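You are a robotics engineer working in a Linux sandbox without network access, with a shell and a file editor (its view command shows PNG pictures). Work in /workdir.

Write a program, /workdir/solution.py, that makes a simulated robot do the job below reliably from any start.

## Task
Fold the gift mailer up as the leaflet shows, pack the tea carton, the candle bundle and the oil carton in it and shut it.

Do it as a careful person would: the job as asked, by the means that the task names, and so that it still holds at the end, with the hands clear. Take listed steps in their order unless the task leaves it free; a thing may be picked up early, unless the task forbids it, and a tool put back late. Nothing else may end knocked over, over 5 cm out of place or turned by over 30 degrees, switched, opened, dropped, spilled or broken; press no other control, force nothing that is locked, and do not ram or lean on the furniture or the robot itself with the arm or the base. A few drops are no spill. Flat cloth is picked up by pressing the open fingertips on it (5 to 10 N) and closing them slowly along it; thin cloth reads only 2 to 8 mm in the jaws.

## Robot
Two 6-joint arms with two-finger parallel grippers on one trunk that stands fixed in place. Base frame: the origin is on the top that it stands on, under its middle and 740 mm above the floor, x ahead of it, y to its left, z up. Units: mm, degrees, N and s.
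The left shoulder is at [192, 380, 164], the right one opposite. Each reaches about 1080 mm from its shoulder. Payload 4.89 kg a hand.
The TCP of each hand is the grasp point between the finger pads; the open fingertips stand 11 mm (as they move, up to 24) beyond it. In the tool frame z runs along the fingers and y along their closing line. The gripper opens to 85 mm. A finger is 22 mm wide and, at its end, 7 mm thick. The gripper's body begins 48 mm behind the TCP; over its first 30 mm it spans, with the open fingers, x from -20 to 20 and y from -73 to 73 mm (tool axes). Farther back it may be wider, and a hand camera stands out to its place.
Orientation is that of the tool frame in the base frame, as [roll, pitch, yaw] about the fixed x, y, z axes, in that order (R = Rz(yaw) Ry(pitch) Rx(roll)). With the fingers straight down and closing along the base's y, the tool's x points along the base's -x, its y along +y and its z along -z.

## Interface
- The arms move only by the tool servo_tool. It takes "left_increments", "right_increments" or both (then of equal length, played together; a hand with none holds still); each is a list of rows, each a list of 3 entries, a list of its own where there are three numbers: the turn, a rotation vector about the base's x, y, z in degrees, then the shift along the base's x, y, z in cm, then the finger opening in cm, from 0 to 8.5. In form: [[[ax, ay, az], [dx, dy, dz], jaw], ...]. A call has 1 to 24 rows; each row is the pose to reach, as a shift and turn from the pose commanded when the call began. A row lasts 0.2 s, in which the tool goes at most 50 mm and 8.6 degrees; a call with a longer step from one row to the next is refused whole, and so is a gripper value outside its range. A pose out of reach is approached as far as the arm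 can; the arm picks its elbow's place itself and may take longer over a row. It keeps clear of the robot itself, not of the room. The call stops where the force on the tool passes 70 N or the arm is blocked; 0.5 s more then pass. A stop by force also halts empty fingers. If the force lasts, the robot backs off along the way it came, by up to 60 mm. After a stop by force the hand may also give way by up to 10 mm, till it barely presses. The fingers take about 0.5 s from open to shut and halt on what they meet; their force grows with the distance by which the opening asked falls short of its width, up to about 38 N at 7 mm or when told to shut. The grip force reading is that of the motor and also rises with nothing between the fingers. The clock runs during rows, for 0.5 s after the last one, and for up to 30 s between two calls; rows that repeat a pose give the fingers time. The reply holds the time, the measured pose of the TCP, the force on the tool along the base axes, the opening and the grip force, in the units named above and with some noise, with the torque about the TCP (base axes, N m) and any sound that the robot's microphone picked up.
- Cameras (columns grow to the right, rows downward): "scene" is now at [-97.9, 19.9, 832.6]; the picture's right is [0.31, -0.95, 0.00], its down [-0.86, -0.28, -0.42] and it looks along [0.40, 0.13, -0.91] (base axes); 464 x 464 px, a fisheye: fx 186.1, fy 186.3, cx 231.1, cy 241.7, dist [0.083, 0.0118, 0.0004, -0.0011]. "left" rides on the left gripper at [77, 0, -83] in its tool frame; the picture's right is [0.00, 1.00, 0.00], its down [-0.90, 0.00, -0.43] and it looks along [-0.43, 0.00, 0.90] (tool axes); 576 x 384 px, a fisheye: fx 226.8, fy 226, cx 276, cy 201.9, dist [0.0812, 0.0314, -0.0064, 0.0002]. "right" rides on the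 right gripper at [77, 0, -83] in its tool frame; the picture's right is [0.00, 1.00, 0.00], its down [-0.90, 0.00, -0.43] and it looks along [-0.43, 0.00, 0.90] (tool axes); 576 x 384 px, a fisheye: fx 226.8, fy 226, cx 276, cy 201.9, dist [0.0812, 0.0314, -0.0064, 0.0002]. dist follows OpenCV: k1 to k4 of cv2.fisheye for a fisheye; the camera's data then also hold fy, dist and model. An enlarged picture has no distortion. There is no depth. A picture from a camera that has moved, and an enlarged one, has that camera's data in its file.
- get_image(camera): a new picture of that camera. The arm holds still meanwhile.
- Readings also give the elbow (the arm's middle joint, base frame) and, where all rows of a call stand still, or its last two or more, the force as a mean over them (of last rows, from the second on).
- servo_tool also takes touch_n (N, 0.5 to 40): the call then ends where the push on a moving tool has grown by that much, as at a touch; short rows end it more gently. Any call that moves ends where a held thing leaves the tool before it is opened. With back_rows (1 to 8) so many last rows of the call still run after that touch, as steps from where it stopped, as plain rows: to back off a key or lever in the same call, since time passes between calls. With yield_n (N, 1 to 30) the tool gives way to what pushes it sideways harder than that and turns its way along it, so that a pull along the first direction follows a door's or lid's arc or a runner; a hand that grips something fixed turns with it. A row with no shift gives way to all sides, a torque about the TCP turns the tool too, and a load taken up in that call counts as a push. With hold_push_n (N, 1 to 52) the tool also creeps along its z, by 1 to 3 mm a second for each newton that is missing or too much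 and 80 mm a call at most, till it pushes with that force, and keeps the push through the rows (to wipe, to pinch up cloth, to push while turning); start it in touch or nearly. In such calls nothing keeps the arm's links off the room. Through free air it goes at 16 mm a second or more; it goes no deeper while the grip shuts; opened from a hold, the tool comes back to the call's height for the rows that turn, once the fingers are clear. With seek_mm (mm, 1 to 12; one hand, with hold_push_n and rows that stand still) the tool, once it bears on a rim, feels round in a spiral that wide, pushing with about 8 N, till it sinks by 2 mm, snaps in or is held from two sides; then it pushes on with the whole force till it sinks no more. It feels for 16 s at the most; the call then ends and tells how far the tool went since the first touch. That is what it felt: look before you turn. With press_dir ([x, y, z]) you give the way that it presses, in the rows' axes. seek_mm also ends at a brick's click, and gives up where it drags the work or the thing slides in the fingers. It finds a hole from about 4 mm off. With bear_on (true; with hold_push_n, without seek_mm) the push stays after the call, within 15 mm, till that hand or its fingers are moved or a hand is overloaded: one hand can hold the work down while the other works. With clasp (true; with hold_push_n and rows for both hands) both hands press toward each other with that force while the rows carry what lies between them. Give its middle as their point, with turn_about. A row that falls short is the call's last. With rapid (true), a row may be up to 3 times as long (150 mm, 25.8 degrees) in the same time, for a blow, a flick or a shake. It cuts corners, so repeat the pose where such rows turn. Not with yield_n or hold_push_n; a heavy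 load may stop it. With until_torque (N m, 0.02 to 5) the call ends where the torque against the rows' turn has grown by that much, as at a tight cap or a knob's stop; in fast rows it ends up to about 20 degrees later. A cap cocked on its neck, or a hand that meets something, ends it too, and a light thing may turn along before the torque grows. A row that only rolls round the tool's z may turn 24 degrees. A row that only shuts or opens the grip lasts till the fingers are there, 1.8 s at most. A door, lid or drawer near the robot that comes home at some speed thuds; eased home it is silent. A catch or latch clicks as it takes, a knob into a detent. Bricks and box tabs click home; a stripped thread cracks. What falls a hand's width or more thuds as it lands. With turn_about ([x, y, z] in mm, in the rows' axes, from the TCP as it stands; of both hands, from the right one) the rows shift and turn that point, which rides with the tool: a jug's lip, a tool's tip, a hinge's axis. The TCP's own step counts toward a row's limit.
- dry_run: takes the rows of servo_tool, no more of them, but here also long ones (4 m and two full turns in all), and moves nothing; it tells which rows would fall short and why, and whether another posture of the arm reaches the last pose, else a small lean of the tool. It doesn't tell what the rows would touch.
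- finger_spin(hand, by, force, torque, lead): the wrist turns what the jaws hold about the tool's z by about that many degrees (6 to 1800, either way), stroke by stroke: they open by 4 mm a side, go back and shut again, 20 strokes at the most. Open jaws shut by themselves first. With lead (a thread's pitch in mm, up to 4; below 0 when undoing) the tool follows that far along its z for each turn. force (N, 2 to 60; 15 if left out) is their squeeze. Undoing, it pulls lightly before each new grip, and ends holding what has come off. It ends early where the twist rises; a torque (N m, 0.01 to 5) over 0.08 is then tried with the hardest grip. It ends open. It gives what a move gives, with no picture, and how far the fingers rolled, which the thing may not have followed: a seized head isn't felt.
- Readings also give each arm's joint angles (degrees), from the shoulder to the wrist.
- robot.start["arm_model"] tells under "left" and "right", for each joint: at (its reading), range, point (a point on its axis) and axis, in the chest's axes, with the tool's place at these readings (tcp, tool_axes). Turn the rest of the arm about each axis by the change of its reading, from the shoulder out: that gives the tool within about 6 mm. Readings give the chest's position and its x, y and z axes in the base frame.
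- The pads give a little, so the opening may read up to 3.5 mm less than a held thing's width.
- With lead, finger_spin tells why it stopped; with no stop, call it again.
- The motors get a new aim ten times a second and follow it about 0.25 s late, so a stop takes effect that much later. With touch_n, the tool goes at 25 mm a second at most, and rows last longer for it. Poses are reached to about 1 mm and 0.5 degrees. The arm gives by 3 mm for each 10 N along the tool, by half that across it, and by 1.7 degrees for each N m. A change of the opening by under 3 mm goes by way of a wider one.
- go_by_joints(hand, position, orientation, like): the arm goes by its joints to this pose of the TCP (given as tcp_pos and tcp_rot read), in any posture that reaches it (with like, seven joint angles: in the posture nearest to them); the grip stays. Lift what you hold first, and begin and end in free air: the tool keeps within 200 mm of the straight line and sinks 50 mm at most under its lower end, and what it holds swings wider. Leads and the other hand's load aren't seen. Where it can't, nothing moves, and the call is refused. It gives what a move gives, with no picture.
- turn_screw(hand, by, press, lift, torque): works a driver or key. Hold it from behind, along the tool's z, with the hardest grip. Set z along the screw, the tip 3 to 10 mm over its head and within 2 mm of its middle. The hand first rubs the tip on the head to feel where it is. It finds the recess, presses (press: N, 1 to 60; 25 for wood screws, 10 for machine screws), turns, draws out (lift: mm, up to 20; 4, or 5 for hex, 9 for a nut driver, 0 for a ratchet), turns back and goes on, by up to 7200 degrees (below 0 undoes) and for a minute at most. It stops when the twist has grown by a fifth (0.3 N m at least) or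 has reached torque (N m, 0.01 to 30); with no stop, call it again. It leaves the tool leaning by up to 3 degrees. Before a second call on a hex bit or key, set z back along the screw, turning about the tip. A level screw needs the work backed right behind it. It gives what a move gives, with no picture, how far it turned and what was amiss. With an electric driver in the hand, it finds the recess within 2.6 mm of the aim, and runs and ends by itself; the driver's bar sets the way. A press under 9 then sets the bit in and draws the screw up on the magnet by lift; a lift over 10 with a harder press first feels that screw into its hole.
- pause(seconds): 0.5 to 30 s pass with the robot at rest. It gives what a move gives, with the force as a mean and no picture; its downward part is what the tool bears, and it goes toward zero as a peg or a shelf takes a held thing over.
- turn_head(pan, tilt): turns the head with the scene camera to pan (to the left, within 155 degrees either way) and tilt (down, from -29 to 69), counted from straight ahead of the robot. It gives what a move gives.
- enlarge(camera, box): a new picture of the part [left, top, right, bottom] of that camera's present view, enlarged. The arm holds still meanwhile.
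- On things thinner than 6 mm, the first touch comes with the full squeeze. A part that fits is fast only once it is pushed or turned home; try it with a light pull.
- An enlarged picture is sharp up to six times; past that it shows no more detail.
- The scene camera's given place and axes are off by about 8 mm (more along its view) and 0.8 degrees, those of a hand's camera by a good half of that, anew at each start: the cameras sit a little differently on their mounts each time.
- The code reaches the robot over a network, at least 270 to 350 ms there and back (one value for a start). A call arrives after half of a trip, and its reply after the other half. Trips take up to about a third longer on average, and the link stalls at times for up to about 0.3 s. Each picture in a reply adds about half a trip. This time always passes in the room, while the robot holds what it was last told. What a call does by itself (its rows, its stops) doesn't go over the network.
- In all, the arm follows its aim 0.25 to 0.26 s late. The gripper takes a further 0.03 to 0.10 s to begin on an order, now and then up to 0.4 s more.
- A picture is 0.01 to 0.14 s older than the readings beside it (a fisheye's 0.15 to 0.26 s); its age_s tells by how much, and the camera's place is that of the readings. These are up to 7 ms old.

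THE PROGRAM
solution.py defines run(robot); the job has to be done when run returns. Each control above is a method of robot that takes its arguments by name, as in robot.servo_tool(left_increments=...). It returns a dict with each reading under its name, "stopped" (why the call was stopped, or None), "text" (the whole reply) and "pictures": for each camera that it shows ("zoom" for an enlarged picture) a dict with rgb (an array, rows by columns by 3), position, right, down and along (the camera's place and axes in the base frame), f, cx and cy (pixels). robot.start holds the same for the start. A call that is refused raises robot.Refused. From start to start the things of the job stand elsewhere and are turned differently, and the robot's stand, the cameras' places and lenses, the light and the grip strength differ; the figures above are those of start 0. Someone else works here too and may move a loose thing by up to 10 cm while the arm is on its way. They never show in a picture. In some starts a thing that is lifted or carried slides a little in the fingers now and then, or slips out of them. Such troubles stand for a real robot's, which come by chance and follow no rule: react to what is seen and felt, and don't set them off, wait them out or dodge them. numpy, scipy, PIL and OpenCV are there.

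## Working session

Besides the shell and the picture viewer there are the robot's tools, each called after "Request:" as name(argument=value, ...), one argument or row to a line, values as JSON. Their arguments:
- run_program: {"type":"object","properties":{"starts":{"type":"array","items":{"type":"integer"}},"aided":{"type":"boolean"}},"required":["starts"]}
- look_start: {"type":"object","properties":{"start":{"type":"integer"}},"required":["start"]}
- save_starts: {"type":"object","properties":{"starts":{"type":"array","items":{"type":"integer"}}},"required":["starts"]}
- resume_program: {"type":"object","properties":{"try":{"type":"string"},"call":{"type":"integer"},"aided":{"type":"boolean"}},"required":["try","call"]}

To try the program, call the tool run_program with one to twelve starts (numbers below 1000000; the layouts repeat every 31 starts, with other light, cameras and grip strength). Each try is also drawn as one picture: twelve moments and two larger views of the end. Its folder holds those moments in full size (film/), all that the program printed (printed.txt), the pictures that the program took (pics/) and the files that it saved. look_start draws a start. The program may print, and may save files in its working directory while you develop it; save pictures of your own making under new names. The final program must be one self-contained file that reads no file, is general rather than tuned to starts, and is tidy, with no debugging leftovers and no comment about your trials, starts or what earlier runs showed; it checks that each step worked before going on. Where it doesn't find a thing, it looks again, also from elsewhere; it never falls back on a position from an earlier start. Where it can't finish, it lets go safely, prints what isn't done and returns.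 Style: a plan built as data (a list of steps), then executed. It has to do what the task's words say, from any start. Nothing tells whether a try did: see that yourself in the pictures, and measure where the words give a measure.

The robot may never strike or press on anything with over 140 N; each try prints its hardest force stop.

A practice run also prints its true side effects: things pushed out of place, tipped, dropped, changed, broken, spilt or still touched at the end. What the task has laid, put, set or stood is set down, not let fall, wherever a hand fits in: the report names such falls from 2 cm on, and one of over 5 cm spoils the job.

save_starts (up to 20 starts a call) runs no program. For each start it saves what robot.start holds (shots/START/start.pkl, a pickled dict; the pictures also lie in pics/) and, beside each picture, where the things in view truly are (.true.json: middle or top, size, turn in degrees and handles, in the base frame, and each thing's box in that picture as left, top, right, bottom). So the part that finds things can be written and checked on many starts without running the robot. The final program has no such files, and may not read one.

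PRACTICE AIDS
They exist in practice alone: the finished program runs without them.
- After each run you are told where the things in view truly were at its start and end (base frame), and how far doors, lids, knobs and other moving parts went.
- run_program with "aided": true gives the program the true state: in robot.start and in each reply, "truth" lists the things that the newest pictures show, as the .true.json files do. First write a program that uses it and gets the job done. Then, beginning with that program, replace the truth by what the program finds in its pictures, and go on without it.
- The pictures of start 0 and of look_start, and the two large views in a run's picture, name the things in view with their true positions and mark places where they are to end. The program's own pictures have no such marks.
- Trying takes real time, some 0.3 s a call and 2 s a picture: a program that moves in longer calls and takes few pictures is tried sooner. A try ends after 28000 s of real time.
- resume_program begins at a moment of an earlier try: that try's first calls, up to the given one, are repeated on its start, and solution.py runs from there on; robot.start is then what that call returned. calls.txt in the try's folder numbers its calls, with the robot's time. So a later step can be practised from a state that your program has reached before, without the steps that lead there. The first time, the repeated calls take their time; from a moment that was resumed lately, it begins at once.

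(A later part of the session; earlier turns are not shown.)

```bash
cd /workdir && ls && ls dev && cat dev/lib1.py
```

```text
__pycache__
dev
lay.py
mk.sh
mm.sh
mock.py
p.sh
pics
runs
sheet.py
shots
solution.py
start0
cam.py
e1.py
e2.py
e3.py
e4.py
e5.py
e6.py
e7.py
geo.py
kin.py
lib0.py
lib1.py
lidops.py
ops.py
ops0.py
scan1.py
startops.py
tops.py
tops2.py
import numpy as np, json, math, re
from scipy.spatial.transform import Rotation as Rot
HANDS=('left','right')
def vec(*a): return np.array(a,float)
def unit(v): v=np.asarray(v,float); return v/np.linalg.norm(v)
def rot(axis,deg): return Rot.from_rotvec(unit(axis)*np.radians(deg)).as_matrix()
def cos(a): return math.cos(math.radians(a))
def sin(a): return math.sin(math.radians(a))
def hdg(a): return vec(cos(a),sin(a),0)
X,Y,Z=np.eye(3)
def aim(cam,lean=0,to=0):
    """tool pointing down, its camera toward the heading cam, then leaned so that the wrist goes toward the heading to"""
    x=hdg(cam); return rot(hdg(to+90),lean)@np.column_stack([x,np.cross(-Z,x),-Z])
def tiplen(g): return float(np.interp(g,[0,10,20,30,45,60,72,85],[23.9,24.1,24.0,23.4,21.7,19.0,15.7,11]))
def split(h,p,R):
    """tilt (rotation vector) and camera heading, unwrapped away from the wrist's end stop"""
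    ax=np.cross(-Z,R[:,2]); n=np.linalg.norm(ax); t=ax/max(n,1e-9)*math.degrees(math.atan2(n,-R[2,2]))
    x=Rot.from_rotvec(-t,degrees=True).apply(R[:,0]); side=1 if h=='left' else -1
    w=p-R[:,2]*266-vec(60,420*side,0); stop=math.degrees(math.atan2(w[1],w[0])+side*math.asin(min(1,134/math.hypot(w[0],w[1]))))
    return t,stop+(math.degrees(math.atan2(x[1],x[0]))-stop)%360
class Rig:
    def __init__(s,robot):
        s.robot=robot; s.r=robot.start; s.p={}; s.R={}; s.g={}; s.T={}; s.n=0; s.keep=False
        for h in HANDS: s.sync(h); s.g[h]=min(85.,max(0.,s.r[h+'_finger_gap']))
        s.note(s.r)
    def note(s,r):
        s.n+=1
        for t in r.get('truth') or []: s.T[t['name'].replace('gift mailer ','')]=dict(t,n=s.n)
    def meas(s,h): return np.array(s.r[h+'_tcp_pos'],float),Rot.from_euler('xyz',s.r[h+'_tcp_rot'],degrees=True).as_matrix()
    def sync(s,h): s.p[h],s.R[h]=s.meas(h)
    def force(s,h): return np.array(s.r[h+'_wrist_force'])
    def play(s,paths,**opt):
        n=max(len(v) for v in paths.values())
        for a in range(0,n,24):
            args={}; last={}; s.done=a
            for h,path in paths.items():
                seg=[path[min(i,len(path)-1)] for i in range(a,min(n,a+24))]
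                args[h+'_increments']=[[[round(float(x),3) for x in Rot.from_matrix(R@s.R[h].T).as_rotvec(degrees=True)],[round(float(x),3) for x in (p-s.p[h])/10],round(float(g)/10,3)] for p,R,g in seg]
                last[h]=seg[-1]
            s.r=s.robot.servo_tool(**args,**opt); s.note(s.r)
            for h in paths: s.p[h],s.R[h],s.g[h]=last[h]
            for k,v in s.r.items():
                if 'out of reach' in k: print('SHORT',k,v)
            if s.r['stopped']:
                print('STOP',s.r['stopped'][:150])
                for h in paths: s.sync(h)
                if 'passed its limit' in s.r['stopped']: s.log('stop'); raise Abort('force')
                return s.r['stopped']
        for h in paths:
            if 'hold_push_n' in opt: s.p[h]=s.meas(h)[0]
            elif np.linalg.norm(s.force(h))<1.2: s.sync(h)
    def here(s,h): return (s.p[h]+s.R[h][:,2]*tiplen(s.g[h]),s.R[h],s.g[h])
    def line(s,h,keys,step=45,turn=8):
        """keys: (point, R, gap); the point is the middle between the fingertips"""
        out=[]; p0,R0,g0=s.here(h); t0,c0=split(h,p0,R0)
        for k in keys:
            p,R,g=k[:3]; st=k[3] if len(k)>3 else step
            p=np.asarray(p,float); t1,c1=split(h,p,R)
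            n=max(1,math.ceil(np.linalg.norm((p-R[:,2]*24)-(p0-R0[:,2]*24))/46),math.ceil(np.linalg.norm(p-p0)/st-1e-6),math.ceil(math.hypot(np.linalg.norm(t1-t0),c1-c0)/turn+abs(c1-c0)*np.linalg.norm(t1-t0)/2000-1e-6),math.ceil(abs(g-g0)/30))
            for i in range(1,n+1):
                f=i/n; Ri=Rot.from_rotvec(t0+(t1-t0)*f,degrees=True).as_matrix()@aim(c0+(c1-c0)*f); gi=g0+(g-g0)*f
                out.append((p0+(p-p0)*f-Ri[:,2]*tiplen(gi),Ri,gi))
            p0,R0,g0,t0,c0=p,R,g,t1,c1
        return out
    def go(s,h,*keys,step=45,turn=8,**opt):
        rows=s.line(h,keys,step,turn)
        while True:
            why=s.play({h:rows},**opt)
            if not why or 'left the tool' not in why or s.keep: return why
            k=s.done+int(re.search(r'row (\d+)',why).group(1))-1
            rows=rows[k:]; s.g[h]=s.r[h+'_finger_gap']
            p,Rr,gap=rows[0]; rows=s.line(h,[(p+Rr[:,2]*tiplen(gap),Rr,gap)])+rows[1:]
            if len(rows)<=1: return None
    def both(s,l,r,step=45,turn=8,**opt): return s.play({'left':s.line('left',l,step,turn),'right':s.line('right',r,step,turn)},**opt)
    def by(s,h,d,n=1,**opt):
        p,R,g=s.here(h); return s.go(h,*[(p+d*(i+1)/n,R,g) for i in range(n)],**opt)
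    def press(s,h,F,d=-Z,bear=False,n=4,move=0*Z):
        opt=dict(hold_push_n=F,press_dir=[float(x) for x in d])
        if bear: opt['bear_on']=True
        return s.by(h,move,n,**opt)
    def tip(s,h):
        p,R=s.meas(h); return p+R[:,2]*tiplen(min(85,max(0,s.r[h+'_finger_gap'])))
    def pic(s,c):
        r=s.robot.get_image(camera=c); s.note(r); return r['pictures'][c]
    def zoom(s,c,box):
        r=s.robot.enlarge(camera=c,box=box); s.note(r); return r['pictures']['zoom']
    def box(s):
        t=s.T['gift mailer']; yaw=t['yaw']
        P=[(s.T[n]['pivot'],q) for n,q in ()]
        return Frame(t['centre'][:2],yaw)
    def log(s,tag,B=None):
        o=f"[{s.n-1}] {tag} t={s.r['clock']}"
        for k in HANDS:
            t=s.tip(k); f=s.force(k)
            if B: t=B.inv(t); f=f@B.R
            o+=f" {k[0].upper()}:{','.join('%.1f'%x for x in t)} F({','.join('%.1f'%x for x in f)}) g{s.r[k+'_finger_gap']:.0f}"
        m=s.T['gift mailer']
        ab=lambda n:''.join(w[0] for w in n.replace('wing','Wing G').split()).upper()
        o+=f" | {m['centre'][0]:.0f},{m['centre'][1]:.0f},{m['centre'][2]:.0f} y{m['yaw']:.0f} t{m['tilt']} "+' '.join(f"{ab(n)}={t['now']:.0f}" for n,t in sorted(s.T.items()) if 'now' in t and t['n']==s.n and abs(t['now'])>0.5)
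        txt=s.r['text']
        for w in ('click','thud','crack'):
            if w in txt: o+=' <<'+w+'>>'
        print(o)
class Frame:
    def __init__(s,c,yaw): s.c=vec(c[0],c[1],0); s.yaw=yaw; s.R=rot(Z,yaw)
    def __call__(s,*p): return s.c+s.R@np.array(p if len(p)==3 else p[0],float)
    def inv(s,p): return (p-s.c)@s.R
    def key(s,p,R,g=0,*a): return (s(p),s.R@R,g)+a
    def d(s,*v): return s.R@vec(*v)
def edge(p,n,R,gap=0):
    """middle of the fingertips when their edge or corner foremost along n lies at p"""
    off=np.zeros(3)
    for ax,w in ((R[:,1],7+gap/2),(R[:,0],11)):
        if abs(ax@n)>0.02: off-=np.sign(ax@n)*w*ax
    return np.asarray(p,float)+off
def drop(R,gap=0): return abs(R[2,1])*(7+gap/2)+abs(R[2,0])*11
```

```bash
cd /workdir && cat dev/ops.py
```

```text
L,R='left','right'
class Abort(Exception): pass
def hold(g,h,B,p,cam,lean,to,F=40,via=(),then=None):
    Rh=aim(cam,lean,to); ph=vec(p[0],p[1],3+drop(Rh))
    keys=[B.key(ph+(0,0,120),Rh),B.key(ph+(0,0,22),Rh),B.key(ph+(0,0,4),Rh,0,12)]
    if then:
        Rh=aim(cam,*then[2:]); ph=vec(then[0],then[1],3+drop(Rh)); keys.append(B.key(ph+(0,0,4),Rh))
    g.go(h,*via,*keys)
    g.press(h,F,bear=True,n=4); g.log('hold',B)
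    if abs(g.tip(h)[2]-ph[2])>4.5: raise Abort('hold')
def let_go(g,h,up=120):
    p,Rr,gap=g.here(h); g.go(h,(p+Z*20,Rr,gap,10),(p+Z*up,Rr,gap))
def crease(g,h,B,E,o,cam,Lf,top=48,F=9,via=()):
    """friction lift of the flat flap's edge E (box frame), o = outward heading, Lf = radius of the edge's path"""
    O=hdg(o); V=aim(cam); P=vec(E[0],E[1],0)+O*12
    g.go(h,*via,B.key(P+Z*110,V),B.key(P+Z*22,V),B.key(P+Z*5,V,0,12))
    g.go(h,B.key(P+Z*2.0,V,0,4))
    g.press(h,3,n=6); g.log('table',B)
    d=(B.inv(g.tip(h))-P)@O+5+F/2.6
    for i in range(5):
        g.press(h,3,n=max(2,int(d/2)),move=B.d(*-O)*d); g.log('edge',B)
        f=g.force(h)@B.d(*O)
        if f>F-2.5: break
        d=min(4,(F-f)/2.2)
    c0=B.inv(g.here(h)[0])
    C=lambda t:c0+Z*Lf*sin(t)-O*Lf*(1-cos(t))
    g.go(h,*[B.key(C(t),V,0) for t in np.linspace(0,top,int(top/2.4)+1)[1:]],hold_push_n=F,press_dir=B.d(*(-O*cos(top/2)-Z*sin(top/2))).tolist()); g.log('lifted',B)
    g.go(h,B.key(C(top)+O*20+Z*8,V,0,8),B.key(c0+O*25+Z*35,V)); g.log('let go',B)
def on_panel(B,H,o,cam,t,r,a,step=12):
    O=hdg(o); n=-O*sin(t)+Z*cos(t); Ra=aim(cam,a,o)
    return B.key(edge(H+(O*cos(t)+Z*sin(t))*r-n*1.5,-O+Z*0.5 if t<=90 else n,Ra),Ra,0,step)
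def at(B,o,cam,side,d,z,a,step=12,gap=0):
    """leading corner of the inner finger d outward along the heading o, z high, tool leaning outward by a"""
    O=hdg(o); Ra=aim(cam,a,o)
    return B.key(edge(O*d+hdg(o+90)*side+Z*z,-O+Z*0.5,Ra,gap),Ra,gap,step)
def front_wall(g,B):
    hold(g,L,B,(25,35),45,22,45,via=[((480,500,260),aim(180),0)])
    o=-90; cam=180; u=-25
    crease(g,R,B,(u,-128),o,cam,67)
    H=vec(u,-61.5,1.5)
    g.go(R,at(B,o,cam,u,140,30,40),at(B,o,cam,u,135,13,40),at(B,o,cam,u,116,13,40)); g.log('under',B)
    for t,r,a in ((35,54,40),(70,52,40),(90,50,35),(110,48,25),(130,48,15),(150,48,10)):
        g.go(R,on_panel(B,H,o,cam,t,r,a)); g.log(f'push{t}',B)
    g.go(R,*[on_panel(B,H,o,cam,t,48,15) for t in (130,110,90,70)]); g.log('back',B)
    g.by(R,B.d(0,-20,60),2); g.log('off',B)
def pause(g,t): g.r=g.robot.pause(seconds=t); g.note(g.r)
def carry(g,h,B,G,cam=0,wall=80,turn=0):
    """pinch the front wall, slide the mailer from B to G"""
    V=aim(cam); v=-61.5-45*cos(wall); u=35*(1 if cam==0 else -1)
    g.go(h,B.key((u,v,130),V,45),B.key((u,v,90),V,45),B.key((u,v,36),V,45,25))
    g.go(h,B.key((u,-61.5,36),V,12,5),B.key((u,-61.5,36),V,0),B.key((u,-61.5,36),V,0),B.key((u,-61.5,36),V,0)); g.log('pinched',B)
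    dy=(G.yaw-B.yaw+180-turn)%360-180+turn; n=max(1,int(abs(dy)/20))
    g.go(h,*[Frame(B.c+(G.c-B.c)*i/n,B.yaw+dy*i/n).key((u,-61.5,36),V,0,25) for i in range(1,n+1)],turn=6); g.log('carried',G)
    g.go(h,G.key((u,-63,36),V,12),G.key((u,v,36),V,45,4),G.key((u,v,40),V,45),G.key((u,v,130),V,45)); g.log('released',G)
def overfold(g,h,B,o,cam,side,lean,r,target,dwell=5):
    O=hdg(o); H=O*61.5+hdg(o+90)*side+Z*1.5; t=target
    g.go(h,*[on_panel(B,H,o,cam,a,r,lean) for a in (100,115,130)],*[on_panel(B,H,o,cam,a,r,lean,2.5) for a in (140,150,t+3)])
    want=on_panel(B,H,o,cam,target,r,lean)[0]; n=B.d(*(-O*sin(target)+Z*cos(target)))
    for i in range(4):
        short=(want-g.tip(h))@n; g.log(f'over short {short:.1f}',B)
        if short<1 or np.linalg.norm(g.force(h))>35: break
        g.by(h,n*min(5,short*1.3),4)
    pause(g,dwell); g.log('dwell',B)
    g.go(h,*[on_panel(B,H,o,cam,a,r,lean) for a in (140,120,100,85)])
def back_wall(g,B):
    hold(g,L,B,(-35,-28),-90,18,180,then=(-35,-37,22,-135))
    o=90; cam=0; u=-20
    P=lambda t,r,a=45,st=25:at(B,o,cam,u,61.5+r*cos(t),1.5+r*sin(t),a,st)
    g.go(R,at(B,o,cam,u,345,120,45,45),at(B,o,cam,u,335,-30,45,30),at(B,o,cam,u,283,-30,45),*[P(t,222+t*0.15) for t in range(0,101,10)]); g.log('arc',B)
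    g.go(R,*[P(t,237,45,40) for t in (90,75,60,45)],P(38,280,45,40),at(B,o,cam,u,280,20,50,40),*[at(B,o,cam,u,d,z,50,st) for d,z,st in ((170,20,40),(135,26,15),(110,38,15),(85,50,15),(63,54,15))]); g.log('in',B)
    overfold(g,R,B,o,cam,u,48,53,161)
    g.go(R,at(B,o,cam,u,120,35,50),at(B,o,cam,u,200,35,50,30),B.key((230,190,50),aim(cam,40,45),0),B.key((230,120,110),aim(cam,25,0),0)); g.log('off',B)
def ear(g,h,B,su,sv,top=156,dwell=5):
    """su: side of the box, sv: -1 front, +1 back"""
    o=90-90*su; H=vec(94*su,61.5*sv,0)
    def pose(t):
        f=np.clip((60-t)/100,0,1); return aim(o+25*f*su,28+17*f,o+25*f*su) if sv>0 else aim(o+su*(min(t,130)-90),11 if 10<t<80 else 15,o+su*(min(t,130)-90))
    def K(t,z,off=0,r=45,st=12):
        d=vec(su*cos(t),-sv*sin(t),0); n=vec(-su*sin(t),-sv*cos(t),0); Ra=pose(t)
        p=edge(H+d*r-n*(1.5+off),n,Ra); p[2]=z+drop(Ra)
        return B.key(p,Ra,0,st)
    way=[K(0,70,0,100,45),K(-40,12,0,95,30),K(-42,8,12,80,20),K(-42,7,10,50)] if sv>0 else [K(-35,85,14,45,45),K(-35,7,12,45,30)]
    g.go(h,B.key((165*su,30 if sv>0 else 0,100),pose(90),0),*way); g.log('behind',B)
    g.go(h,*[K(t,z) for t,z in ((-30,7),(-15,7),(0,7),(15,9),(30,13),(50,17),(70,19))]); g.log('ear70',B)
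    g.go(h,*[K(t,z) for t,z in ((90,19),(110,18),(130,17),(top,16))]); g.log('ear',B)
    pause(g,dwell); g.log('dwell',B)
    g.go(h,*[K(t,z) for t,z in ((140,12),(120,8),(100,6),(80,6))],B.key((135*su,15*sv,45),pose(90),0),B.key((160*su,25 if sv>0 else 0,100),pose(90),0)); g.log('off',B)
def square(g,h,B,su):
    o=90-90*su; u=40*su
    W=lambda d,z,st=30:at(B,90,o,-u,d,z,50,st)
    g.go(h,B.key((215*su,110,60),aim(o-45*su,45,o+45*su),0),B.key((170*su,170,35),aim(o,50,90-20*su),0),W(150,28),W(85,40),W(61,42,6)); g.log('BW pushed',B)
    g.go(h,W(85,40),W(150,28),B.key((170*su,170,35),aim(o,50,90-20*su),0),B.key((215*su,110,60),aim(o-45*su,45,o+45*su),0),B.key((200*su,0,130),aim(o-45*su,15,o),0))
    F=lambda d,z,st=30:at(B,-90,o,60*su,d,z,10,st)
    g.go(h,F(90,130,45),F(90,52),F(61,52,6)); g.log('FW pushed',B)
    g.go(h,F(90,52),F(90,130),B.key((200*su,0,130),aim(o-45*su,15,o),0)); g.log('squared',B)
def side_up(g,h,B,su,first=False):
    o=90-90*su; cam=-90; O=hdg(o)
    crease(g,h,B,(238.3*su,0),o,cam,68,top=66)
    def Q(d,z,a,skew,st=20):
        Ra=aim(cam+skew*su,a,o+skew*su); return B.key(edge(O*d+Z*z,-O+Z*0.5,Ra),Ra,0,st)
    P=lambda t,r,a=40,st=20:Q(98.5+r*cos(t),1.5+r*sin(t),a,28*np.clip((90-t)/50,0,1),st)
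    g.go(h,Q(250,40,40,28),Q(244,13,40,28,15),Q(216,13,40,28,12)); g.log('under',B)
    for ts in ((15,25,35,45),(55,65,75,85,95,105,112)):
        g.go(h,*[P(t,117+t*0.03) for t in ts]); g.log(f'arc{ts[-1]}',B)
    g.go(h,*[P(t,120,40,40) for t in (90,75,60,45)],Q(200,50,50,28,30)); g.log('out',B)
    if first: square(g,h,B,su)
    g.go(h,Q(200,50,50,28,40),Q(185,18,50,28,30))
    g.go(h,Q(150,22,50,28),Q(125,36,48,22,15),Q(110,48,42,10,15),Q(99,58,35,0,15)); g.log('wall up',B)
def side_roll(g,h,B,su):
    o=90-90*su; cam=-90; O=hdg(o)
    def S(f,r,a,out,st=8):
        d=lambda t:O*cos(t)+Z*sin(t)
        c=O*97+Z*69.5+d(min(165,f-15))*7+d(f)*r+d(f-90)*5.5
        gap=min(75,max(0,(out-c@O)/cos(a)-3.5)); y=d(-a)
        return B.key(c+y*(gap/2+3.5),aim(cam,a,o),gap,st)
    g.go(h,at(B,o,cam,0,98,80,35,8),*[S(*k) for k in ((120,12,32,110),(135,12,30,112),(150,13,28,112),(165,15,27,110),(180,17,27,106),(195,20,27,103))]); g.log('roll195',B)
    g.go(h,*[S(*k) for k in ((210,26,24,102),(225,32,16,101),(240,40,8,101),(255,45,3,101))]); g.log('roll255',B)
    V=aim(cam,28,-90); c=O*95+Y*20+Z*26
    g.go(h,B.key(O*93+Z*26,aim(cam),15),B.key(c,V,14),B.key(c,V,8.5),B.key(c,V,8.5)); g.log('light',B)
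    for F in (20,25,35,45):
        g.press(h,F,n=6); g.log(f'press{F}',B)
        if 'click' in g.r['text']: print(g.r['heard']); break
    p=g.here(h)[0]
    g.go(h,(p+Z*4,B.R@V,30),(p+Z*4,B.R@V,30),(p+Z*90,B.R@V,30)); g.log('open',B)
```

```bash
cd /workdir && cat dev/startops.py dev/e4.py
```

```text
SIDE={L:1,R:-1}
def base(h): return vec(60,420*SIDE[h],0)
def other(h): return R if h==L else L
def wrap(a): return (a+180)%360-180
def heading(d): return math.degrees(math.atan2(d[1],d[0]))
def park_key(h): return (vec(300,700*SIDE[h],330),aim(180),0)
def swing(g,h,p,Ra,gap=0,z=300):
    """keys that lead round the arm's own base at a safe height"""
    p0,R0,g0=g.here(h); p=np.asarray(p); n=max(1,int(np.linalg.norm((p-p0)[:2])/100+1)); keys=[]
    t0,c0=split(h,p0,R0); t1,c1=split(h,p,Ra)
    w0,w1=[((q-M[:,2]*266)-base(h))[:2] for q,M in ((p0,R0),(p,Ra))]
    if p0[2]<110: keys.append((vec(p0[0],p0[1],110),R0,g0))
    for i in range(n+1):
        f=i/n; Ri=Rot.from_rotvec(t0+(t1-t0)*f,degrees=True).as_matrix()@aim(c0+(c1-c0)*f)
        w=hdg(heading(w0)*(1-f)+heading(w1)*f)*max(350,np.linalg.norm(w0+(w1-w0)*f))
        keys.append(((base(h)+w+Ri[:,2]*266)*(1,1,0)+Z*max(z,p0[2]+(p[2]-p0[2])*f),Ri,gap if i else g0))
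    return keys+[(p,Ra,gap)]
def park(g,*hands,z=300):
    todo={h:g.line(h,swing(g,h,*park_key(h),z=z)) for h in hands if np.linalg.norm(g.here(h)[0]-park_key(h)[0])>30}
    if todo: g.play(todo)
def between(B,G,f): return Frame(B.c+(G.c-B.c)*f,B.yaw+wrap(G.yaw-B.yaw)*f)
def settle(g,h,z):
    """bring the fingertips to the height z by the reading"""
    g.by(h,Z*(z-g.tip(h)[2]),2)
def crease(g,h,B,E,o,V,Lf,top=48,F=9,via=()):
    """friction lift of the flat flap's edge E (box frame), o = outward heading, Lf = radius of the edge's path"""
    O=hdg(o); P=vec(E[0],E[1],drop(V))+O*20; out=B.d(*O)
    g.go(h,*via,B.key(P+Z*110,V),B.key(P+Z*22,V),B.key(P+Z*5,V,0,12),B.key(P+Z*2.0,V,0,4))
    settle(g,h,P[2]+1.0); g.log('low',B)
    why=g.by(h,-out*26,22,touch_n=3); g.log('touch',B)
    if not why: raise Abort('no edge')
    f=g.force(h)@out; found=(B.inv(g.tip(h))-P)@O+20-7+f/2.6; print('edge off',round(found,1))
    p=g.here(h)[0]+out*(f/2.6+1.5); low=vec(p[0],p[1],P[2]-0.6)
    g.go(h,(p,B.R@V,0),(low,B.R@V,0),(low,B.R@V,0),(low-out*(1.5+F/2.6),B.R@V,0,2)); g.log('edge',B)
    c0=B.inv(g.here(h)[0])
    C=lambda t:c0+Z*Lf*sin(t)-O*Lf*(1-cos(t))
    g.go(h,*[B.key(C(t),V,0) for t in np.linspace(0,top,int(top/2.4)+1)[1:]],hold_push_n=F,press_dir=B.d(*(-O*cos(top/2)-Z*sin(top/2))).tolist()); g.log('lifted',B)
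    return found
def leave_edge(g,h,B,o):
    p,V,_=g.here(h); out=B.d(*hdg(o)); g.go(h,(p+out*20+Z*8,V,0,8),((p+out*55)*(1,1,0)+Z*45,V,0)); g.log('let go',B)

# poses are rows (x, y, yaw); points of the blank are complex numbers u + iv
def world(S,q): return (S[...,0]+1j*S[...,1])[...,None]+np.exp(1j*np.radians(S[...,2]))[...,None]*np.asarray(q)
def room(h,w,near=255,far=760):
    """mm to spare with the wrist over the points w"""
    b=60+420j*SIDE[h]; d=abs(w-b); f=np.clip(((0-b)*np.conj(w-b)).real/d**2,0,1)
    return np.minimum.reduce([d-near,far-d,abs(w-150+400j*SIDE[h])-200,abs(w)-130,abs(b+(w-b)*f)-75,w.real+70,425-w.real]).min(-1)
def front_room(S,avoid):
    strip=world(S,[u+v for u in (-152,-76,0,76,152) for v in (-128j,-61j,0)])
    return np.minimum.reduce([room(R,world(S,[-30-140j,-30-61j]),300,770),abs(world(S,[150+50j,70-61j])-60-420j).min(-1)-265,390-world(S,[-30-128j])[...,0].real,
        abs(strip).min(-1)-75,abs(strip-60-420j).min(-1)-105,S[...,0]-130,370-S[...,0],S[...,1]+40,(45-abs(wrap(S[...,2]-10)))*3,clear(world(S,[-150j]),avoid)-50])
def clear(w,avoid):
    m=np.full(w.shape[:-1],500.)
    for x0,x1,y0,y1 in avoid:
        dx=np.maximum(x0-w.real,w.real-x1); dy=np.maximum(y0-w.imag,w.imag-y1)
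        m=np.minimum(m,np.where((dx>0)&(dy>0),np.hypot(dx,dy),np.maximum(dx,dy)).min(-1))
    return m
HALF=[152-127j,242-56j,242+56j,147+200j,82+311j]
CORNERS=np.array(HALF+[-np.conj(q) for q in HALF]+[-128j,311j])
EDGES=[(30-128j,90),(70-128j,90),(110-127j,90),(205-56j,90),(205+56j,270),(152-92j,180),(238+0j,180),(152+92j,180),(137+171j,147),(146+200j,180),(82+288j,180),(117+229j,245),(20+311j,270),(60+311j,270)]
EDGES+=[(-np.conj(q),180-a) for q,a in EDGES]
CENTRE,SPREAD=61j,155
def pushed(S,q,a,s):
    """poses after the edge point q has been pushed s mm along the heading a"""
    n=np.exp(1j*np.radians(a)); k=(np.conj(q-CENTRE)*n).imag/SPREAD**2; pole=CENTRE+1j*n/k
    turn=np.sign(k)*np.asarray(s)/abs(q-pole); c=world(S,pole*(1-np.exp(1j*turn)))
    return np.stack([c.real,c.imag,S[...,2:]+np.degrees(turn)],-1)
def plan_push(B,avoid):
    S=np.array([[B.c[0],B.c[1],B.yaw]]); first=np.zeros((1,3),int); steps=np.arange(0,321,32.)
    cost=np.zeros(1); least=min(10,clear(world(S,CORNERS),avoid)[0]-5); best=(1e9,)
    for depth in range(5):
        new=[]
        for k,(q,a) in enumerate(EDGES):
            P=pushed(S,q,a,steps); n=np.exp(1j*np.radians(P[...,2:]+a)); w=world(P,[q])-10*n
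            free=np.minimum.reduce([(clear(world(P,CORNERS),avoid)-least)*2,clear(w,avoid)-50,P[...,0]+20,370-world(P,[CENTRE])[...,0].real])
            m=np.array([np.minimum.accumulate(np.minimum(room(h,w,np.where((n*np.conj(w-60-420j*SIDE[h])).real>0,150,250)),free),1) for h in HANDS])
            i,j=np.nonzero(m.max(0)>0); i,j=i[j>0],j[j>0]
            new.append((P[i,j],first[i] if depth else np.c_[np.full(len(j),k),j,m.argmax(0)[i,j]],cost[i]+40+steps[j]/20+np.maximum(0,30-m.max(0)[i,j])*(1.5 if depth else 0.7)))
        S,first,cost=[np.concatenate(x) for x in zip(*new)]
        if not len(S): break
        short=np.maximum(0,30-front_room(S,avoid)); total=cost+1.5*short+np.maximum(0,short-25)*10; n=total.argmin()
        if total[n]<best[0]: best=(total[n],*first[n],depth+1,S[n].round())
        if best[0]<cost.min()+40: break
        o=np.argsort(cost+np.hypot(S[:,0]-250,S[:,1]-220)*0.3+short*0.5); o=o[np.sort(np.unique(np.round(S[o]/(25,25,12)),axis=0,return_index=True)[1])][:1200]
        S,first,cost=S[o],first[o],cost[o]
    if len(best)==1: raise Abort('no push')
    print('plan',round(best[0]),*best[4:])
    return HANDS[best[3]],*EDGES[best[1]],steps[best[2]]
def push(g,B,h,q,a,s):
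    P=[Frame(x[:2],x[2]) for x in pushed(np.array([B.c[0],B.c[1],B.yaw]),q,a,np.linspace(0,s,int(s/20)+1))]
    E=vec(q.real,q.imag,0); n=hdg(a); print('push',h,q,a,s,'to',P[-1].c.round(),round(P[-1].yaw))
    def ease(cam):
        c=[split(h,F(E),F.R@aim(cam))[1]-split(h,F(E),aim(heading(F(E)-base(h))+180+15*SIDE[h]))[1] for F in P]
        return min(60,180-np.abs(c).max())+min(60,min(np.linalg.norm(F(E+hdg(cam)*80)) for F in P)-120)
    cam=max((a+90,a-90),key=ease)
    def K(F,back,z,st=45):
        d=F(E)-base(h); Ra=aim(cam,np.clip((280-np.linalg.norm(d))/4,0,32),heading(d)-F.yaw)
        p=edge(E-n*back,n,Ra); p[2]=z+drop(Ra)
        return F.key(p,Ra,0,st)
    park(g,other(h))
    g.go(h,*swing(g,h,*K(B,15,110)[:2],0,200),K(B,15,22),K(B,15,5,12),K(B,15,-1.5,3),K(B,15,-1.5)); g.log('low',B)
    g.go(h,K(B,0,-1.5,5),*[K(F,0,-1.5,11) for F in P]); g.log('pushed',P[-1])
    g.go(h,K(P[-1],8,5),K(P[-1],8,110))
    return h
def raise_front(g,B):
    p=vec(45,25,0); u=-30; to=15; lean=27
    def V(out): return aim(180,out,-90)
    g.play({L:g.line(L,swing(g,L,B(p+Z*130),B.R@aim(45,lean,to),z=200)),R:g.line(R,swing(g,R,B(u,-170,130),B.R@V(0),z=200))})
    hold(g,L,B,p,45,lean,to)
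    off=crease(g,R,B,(u,-128),-90,V(0),67,top=56); B=Frame(B(0,-off,0),B.yaw)
    def K(t,r,out,st=12):
        n=Y*sin(t)+Z*cos(t); e=vec(u,-61.5-r*cos(t),1.5+r*sin(t))-n*1.5
        if t<90: e[1]=-61.5-68*cos(t)
        return B.key(edge(e,Y+Z*0.5 if t<=90 else n,V(out)),V(out),0,st)
    g.go(R,K(58,60,0,4),K(70,56,0,6),K(90,52,5)); g.log('up',B)
    overfold(g,R,B,lambda t,st=12:K(t,50,(t-80)*0.4,st),Y,152)
    g.by(R,B.d(-10,-25,110),3); g.log('off',B)
    let_go(g,L)
def overfold(g,h,B,K,inward,target,dwell=5):
    g.go(h,*[K(a) for a in (100,115,130)],*[K(a,2.5) for a in (140,150,target+3)])
    want=K(target)[0]; n=B.d(*(inward*sin(target)+Z*cos(target)))
    for i in range(4):
        short=(want-g.tip(h))@n; g.log(f'over short {short:.1f}',B)
        if short<1 or np.linalg.norm(g.force(h))>35: break
        g.by(h,n*min(5,short*1.3),4)
    pause(g,dwell); g.log('dwell',B)
    g.go(h,*[K(a) for a in (140,120,100,90)])
def carry(g,h,B,*way,u=-70,cam=180,wall=88):
    """pinch the front wall, slide the mailer from B by the frames way"""
    V=aim(cam); K=lambda F,z,gap,st=45:F.key((u,-62,z),V,gap,st)
    g.go(h,*swing(g,h,*K(B,130,45)[:2],45,200),K(B,90,45),K(B,36,45,25),K(B,36,12),K(B,36,0),K(B,36,0),K(B,36,0)); g.log('pinched',B)
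    keys=[]
    for G in way:
        n=int(abs(wrap(G.yaw-B.yaw))/15)+1; keys+=[K(between(B,G,i/n),36,0,22) for i in range(1,n+1)]; B=G
    g.keep=True; g.go(h,*keys,turn=5); g.keep=False; g.log('carried',B)
    g.go(h,K(B,36,12),K(B,36,45),K(B,40,45),K(B,160,45)); g.log('released',B)
def raise_back(g,B):
    g.both(swing(g,L,B(35,300,200),B.R@aim(180)),swing(g,R,B(-35,-28,200),B.R@aim(-90,18,180),z=200))
    hold(g,R,B,(-35,-28),-90,18,180,then=(-35,-37,22,-135))
    k=np.clip((380-B.c[0])/90,0,1); o=90; cam=180; u=35*k
    crease(g,L,B,(u,311),o,aim(cam),62,top=66); leave_edge(g,L,B,o)
    def Q(d,z,a,skew,st=20):
        Ra=aim(cam-skew*k,a,o-skew*k); return B.key(edge(vec(u,d,z),-Y+Z*0.5,Ra),Ra,0,st)
    P=lambda t,r,a=42,st=25:Q(61.5+r*cos(t),1.5+r*sin(t),a,25*np.clip((100-t)/60,0,1),st)
    g.go(L,Q(325,40,40,25),Q(318,12,40,25,15),Q(290,12,40,25,12)); g.log('under',B)
    g.go(L,*[P(t,228+t*0.08) for t in range(10,101,10)]); g.log('arc',B)
    g.go(L,*[P(t,237,42,40) for t in (90,75,60,45)],P(38,280,45,40),Q(280,20,50,25,40),*[Q(d,z,50,sk,st) for d,z,sk,st in ((170,20,25,40),(135,26,25,15),(110,38,20,15),(85,50,10,15),(63,54,0,15))]); g.log('in',B)
    overfold(g,L,B,lambda t,st=12:on_panel(B,vec(u,61.5,1.5),o,cam,t,53,48,st),-Y,161)
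    g.go(L,Q(120,35,50,15),Q(200,35,50,25,30),Q(290,120,30,25,45),B.key((u,300,300),aim(180))); g.log('off',B)
    let_go(g,R)
def run(robot):
    g=Rig(robot)
    try: job(g)
    except Abort as e: print('ABORT',e)
def avoids(c):
    if c[1]>0: return [(-900,-125,-900,900),(-20,420,c[1]+270,900)]
    return [(400,800,-310,135) if c[0]<45 else (425,800,-440,-5) if c[0]<80 else (457,800,-420,15),(220,450,-750,-400)]
def job(g):
    park(g,L,R,z=380)
    g.note(g.robot.turn_head(pan=0,tilt=65)); g.pic('scene'); B=g.box(); flip=B.c[1]<0
    avoid=avoids(B.c)
    for i in range(7):
        S=np.array([B.c[0],B.c[1],B.yaw]); m=front_room(S,avoid); print(S.round(),int(m))
        if m>0: break
        h=push(g,B,*plan_push(B,avoid)); park(g,h); g.pic('scene'); B=g.box()
    raise_front(g,B)
    park(g,R); g.pic('scene'); B=g.box()
    u=70
    if flip: carry(g,L,B,Frame((max(B.c[0],200),max(B.c[1],260)),B.yaw/2),Frame((385,320),0),u=u)
    else: carry(g,L,B,Frame((290,min(B.c[1],150)),B.yaw/2),Frame((290,-15),0),u=u)
    g.pic('scene'); B=g.box()
    raise_back(g,B)
    park(g,R if flip else L); g.pic('scene'); B=g.box()
    if flip: carry(g,L,B,Frame((370,300),-30),Frame((330,230),-70),Frame((255,150),-90),Frame((255,20),-90),u=70)
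    else: carry(g,R,B,Frame((315,0),-90),u=0)
    park(g,L,R)
    g.zoom('scene',[160,150,300,290]); g.log('end',B)
```

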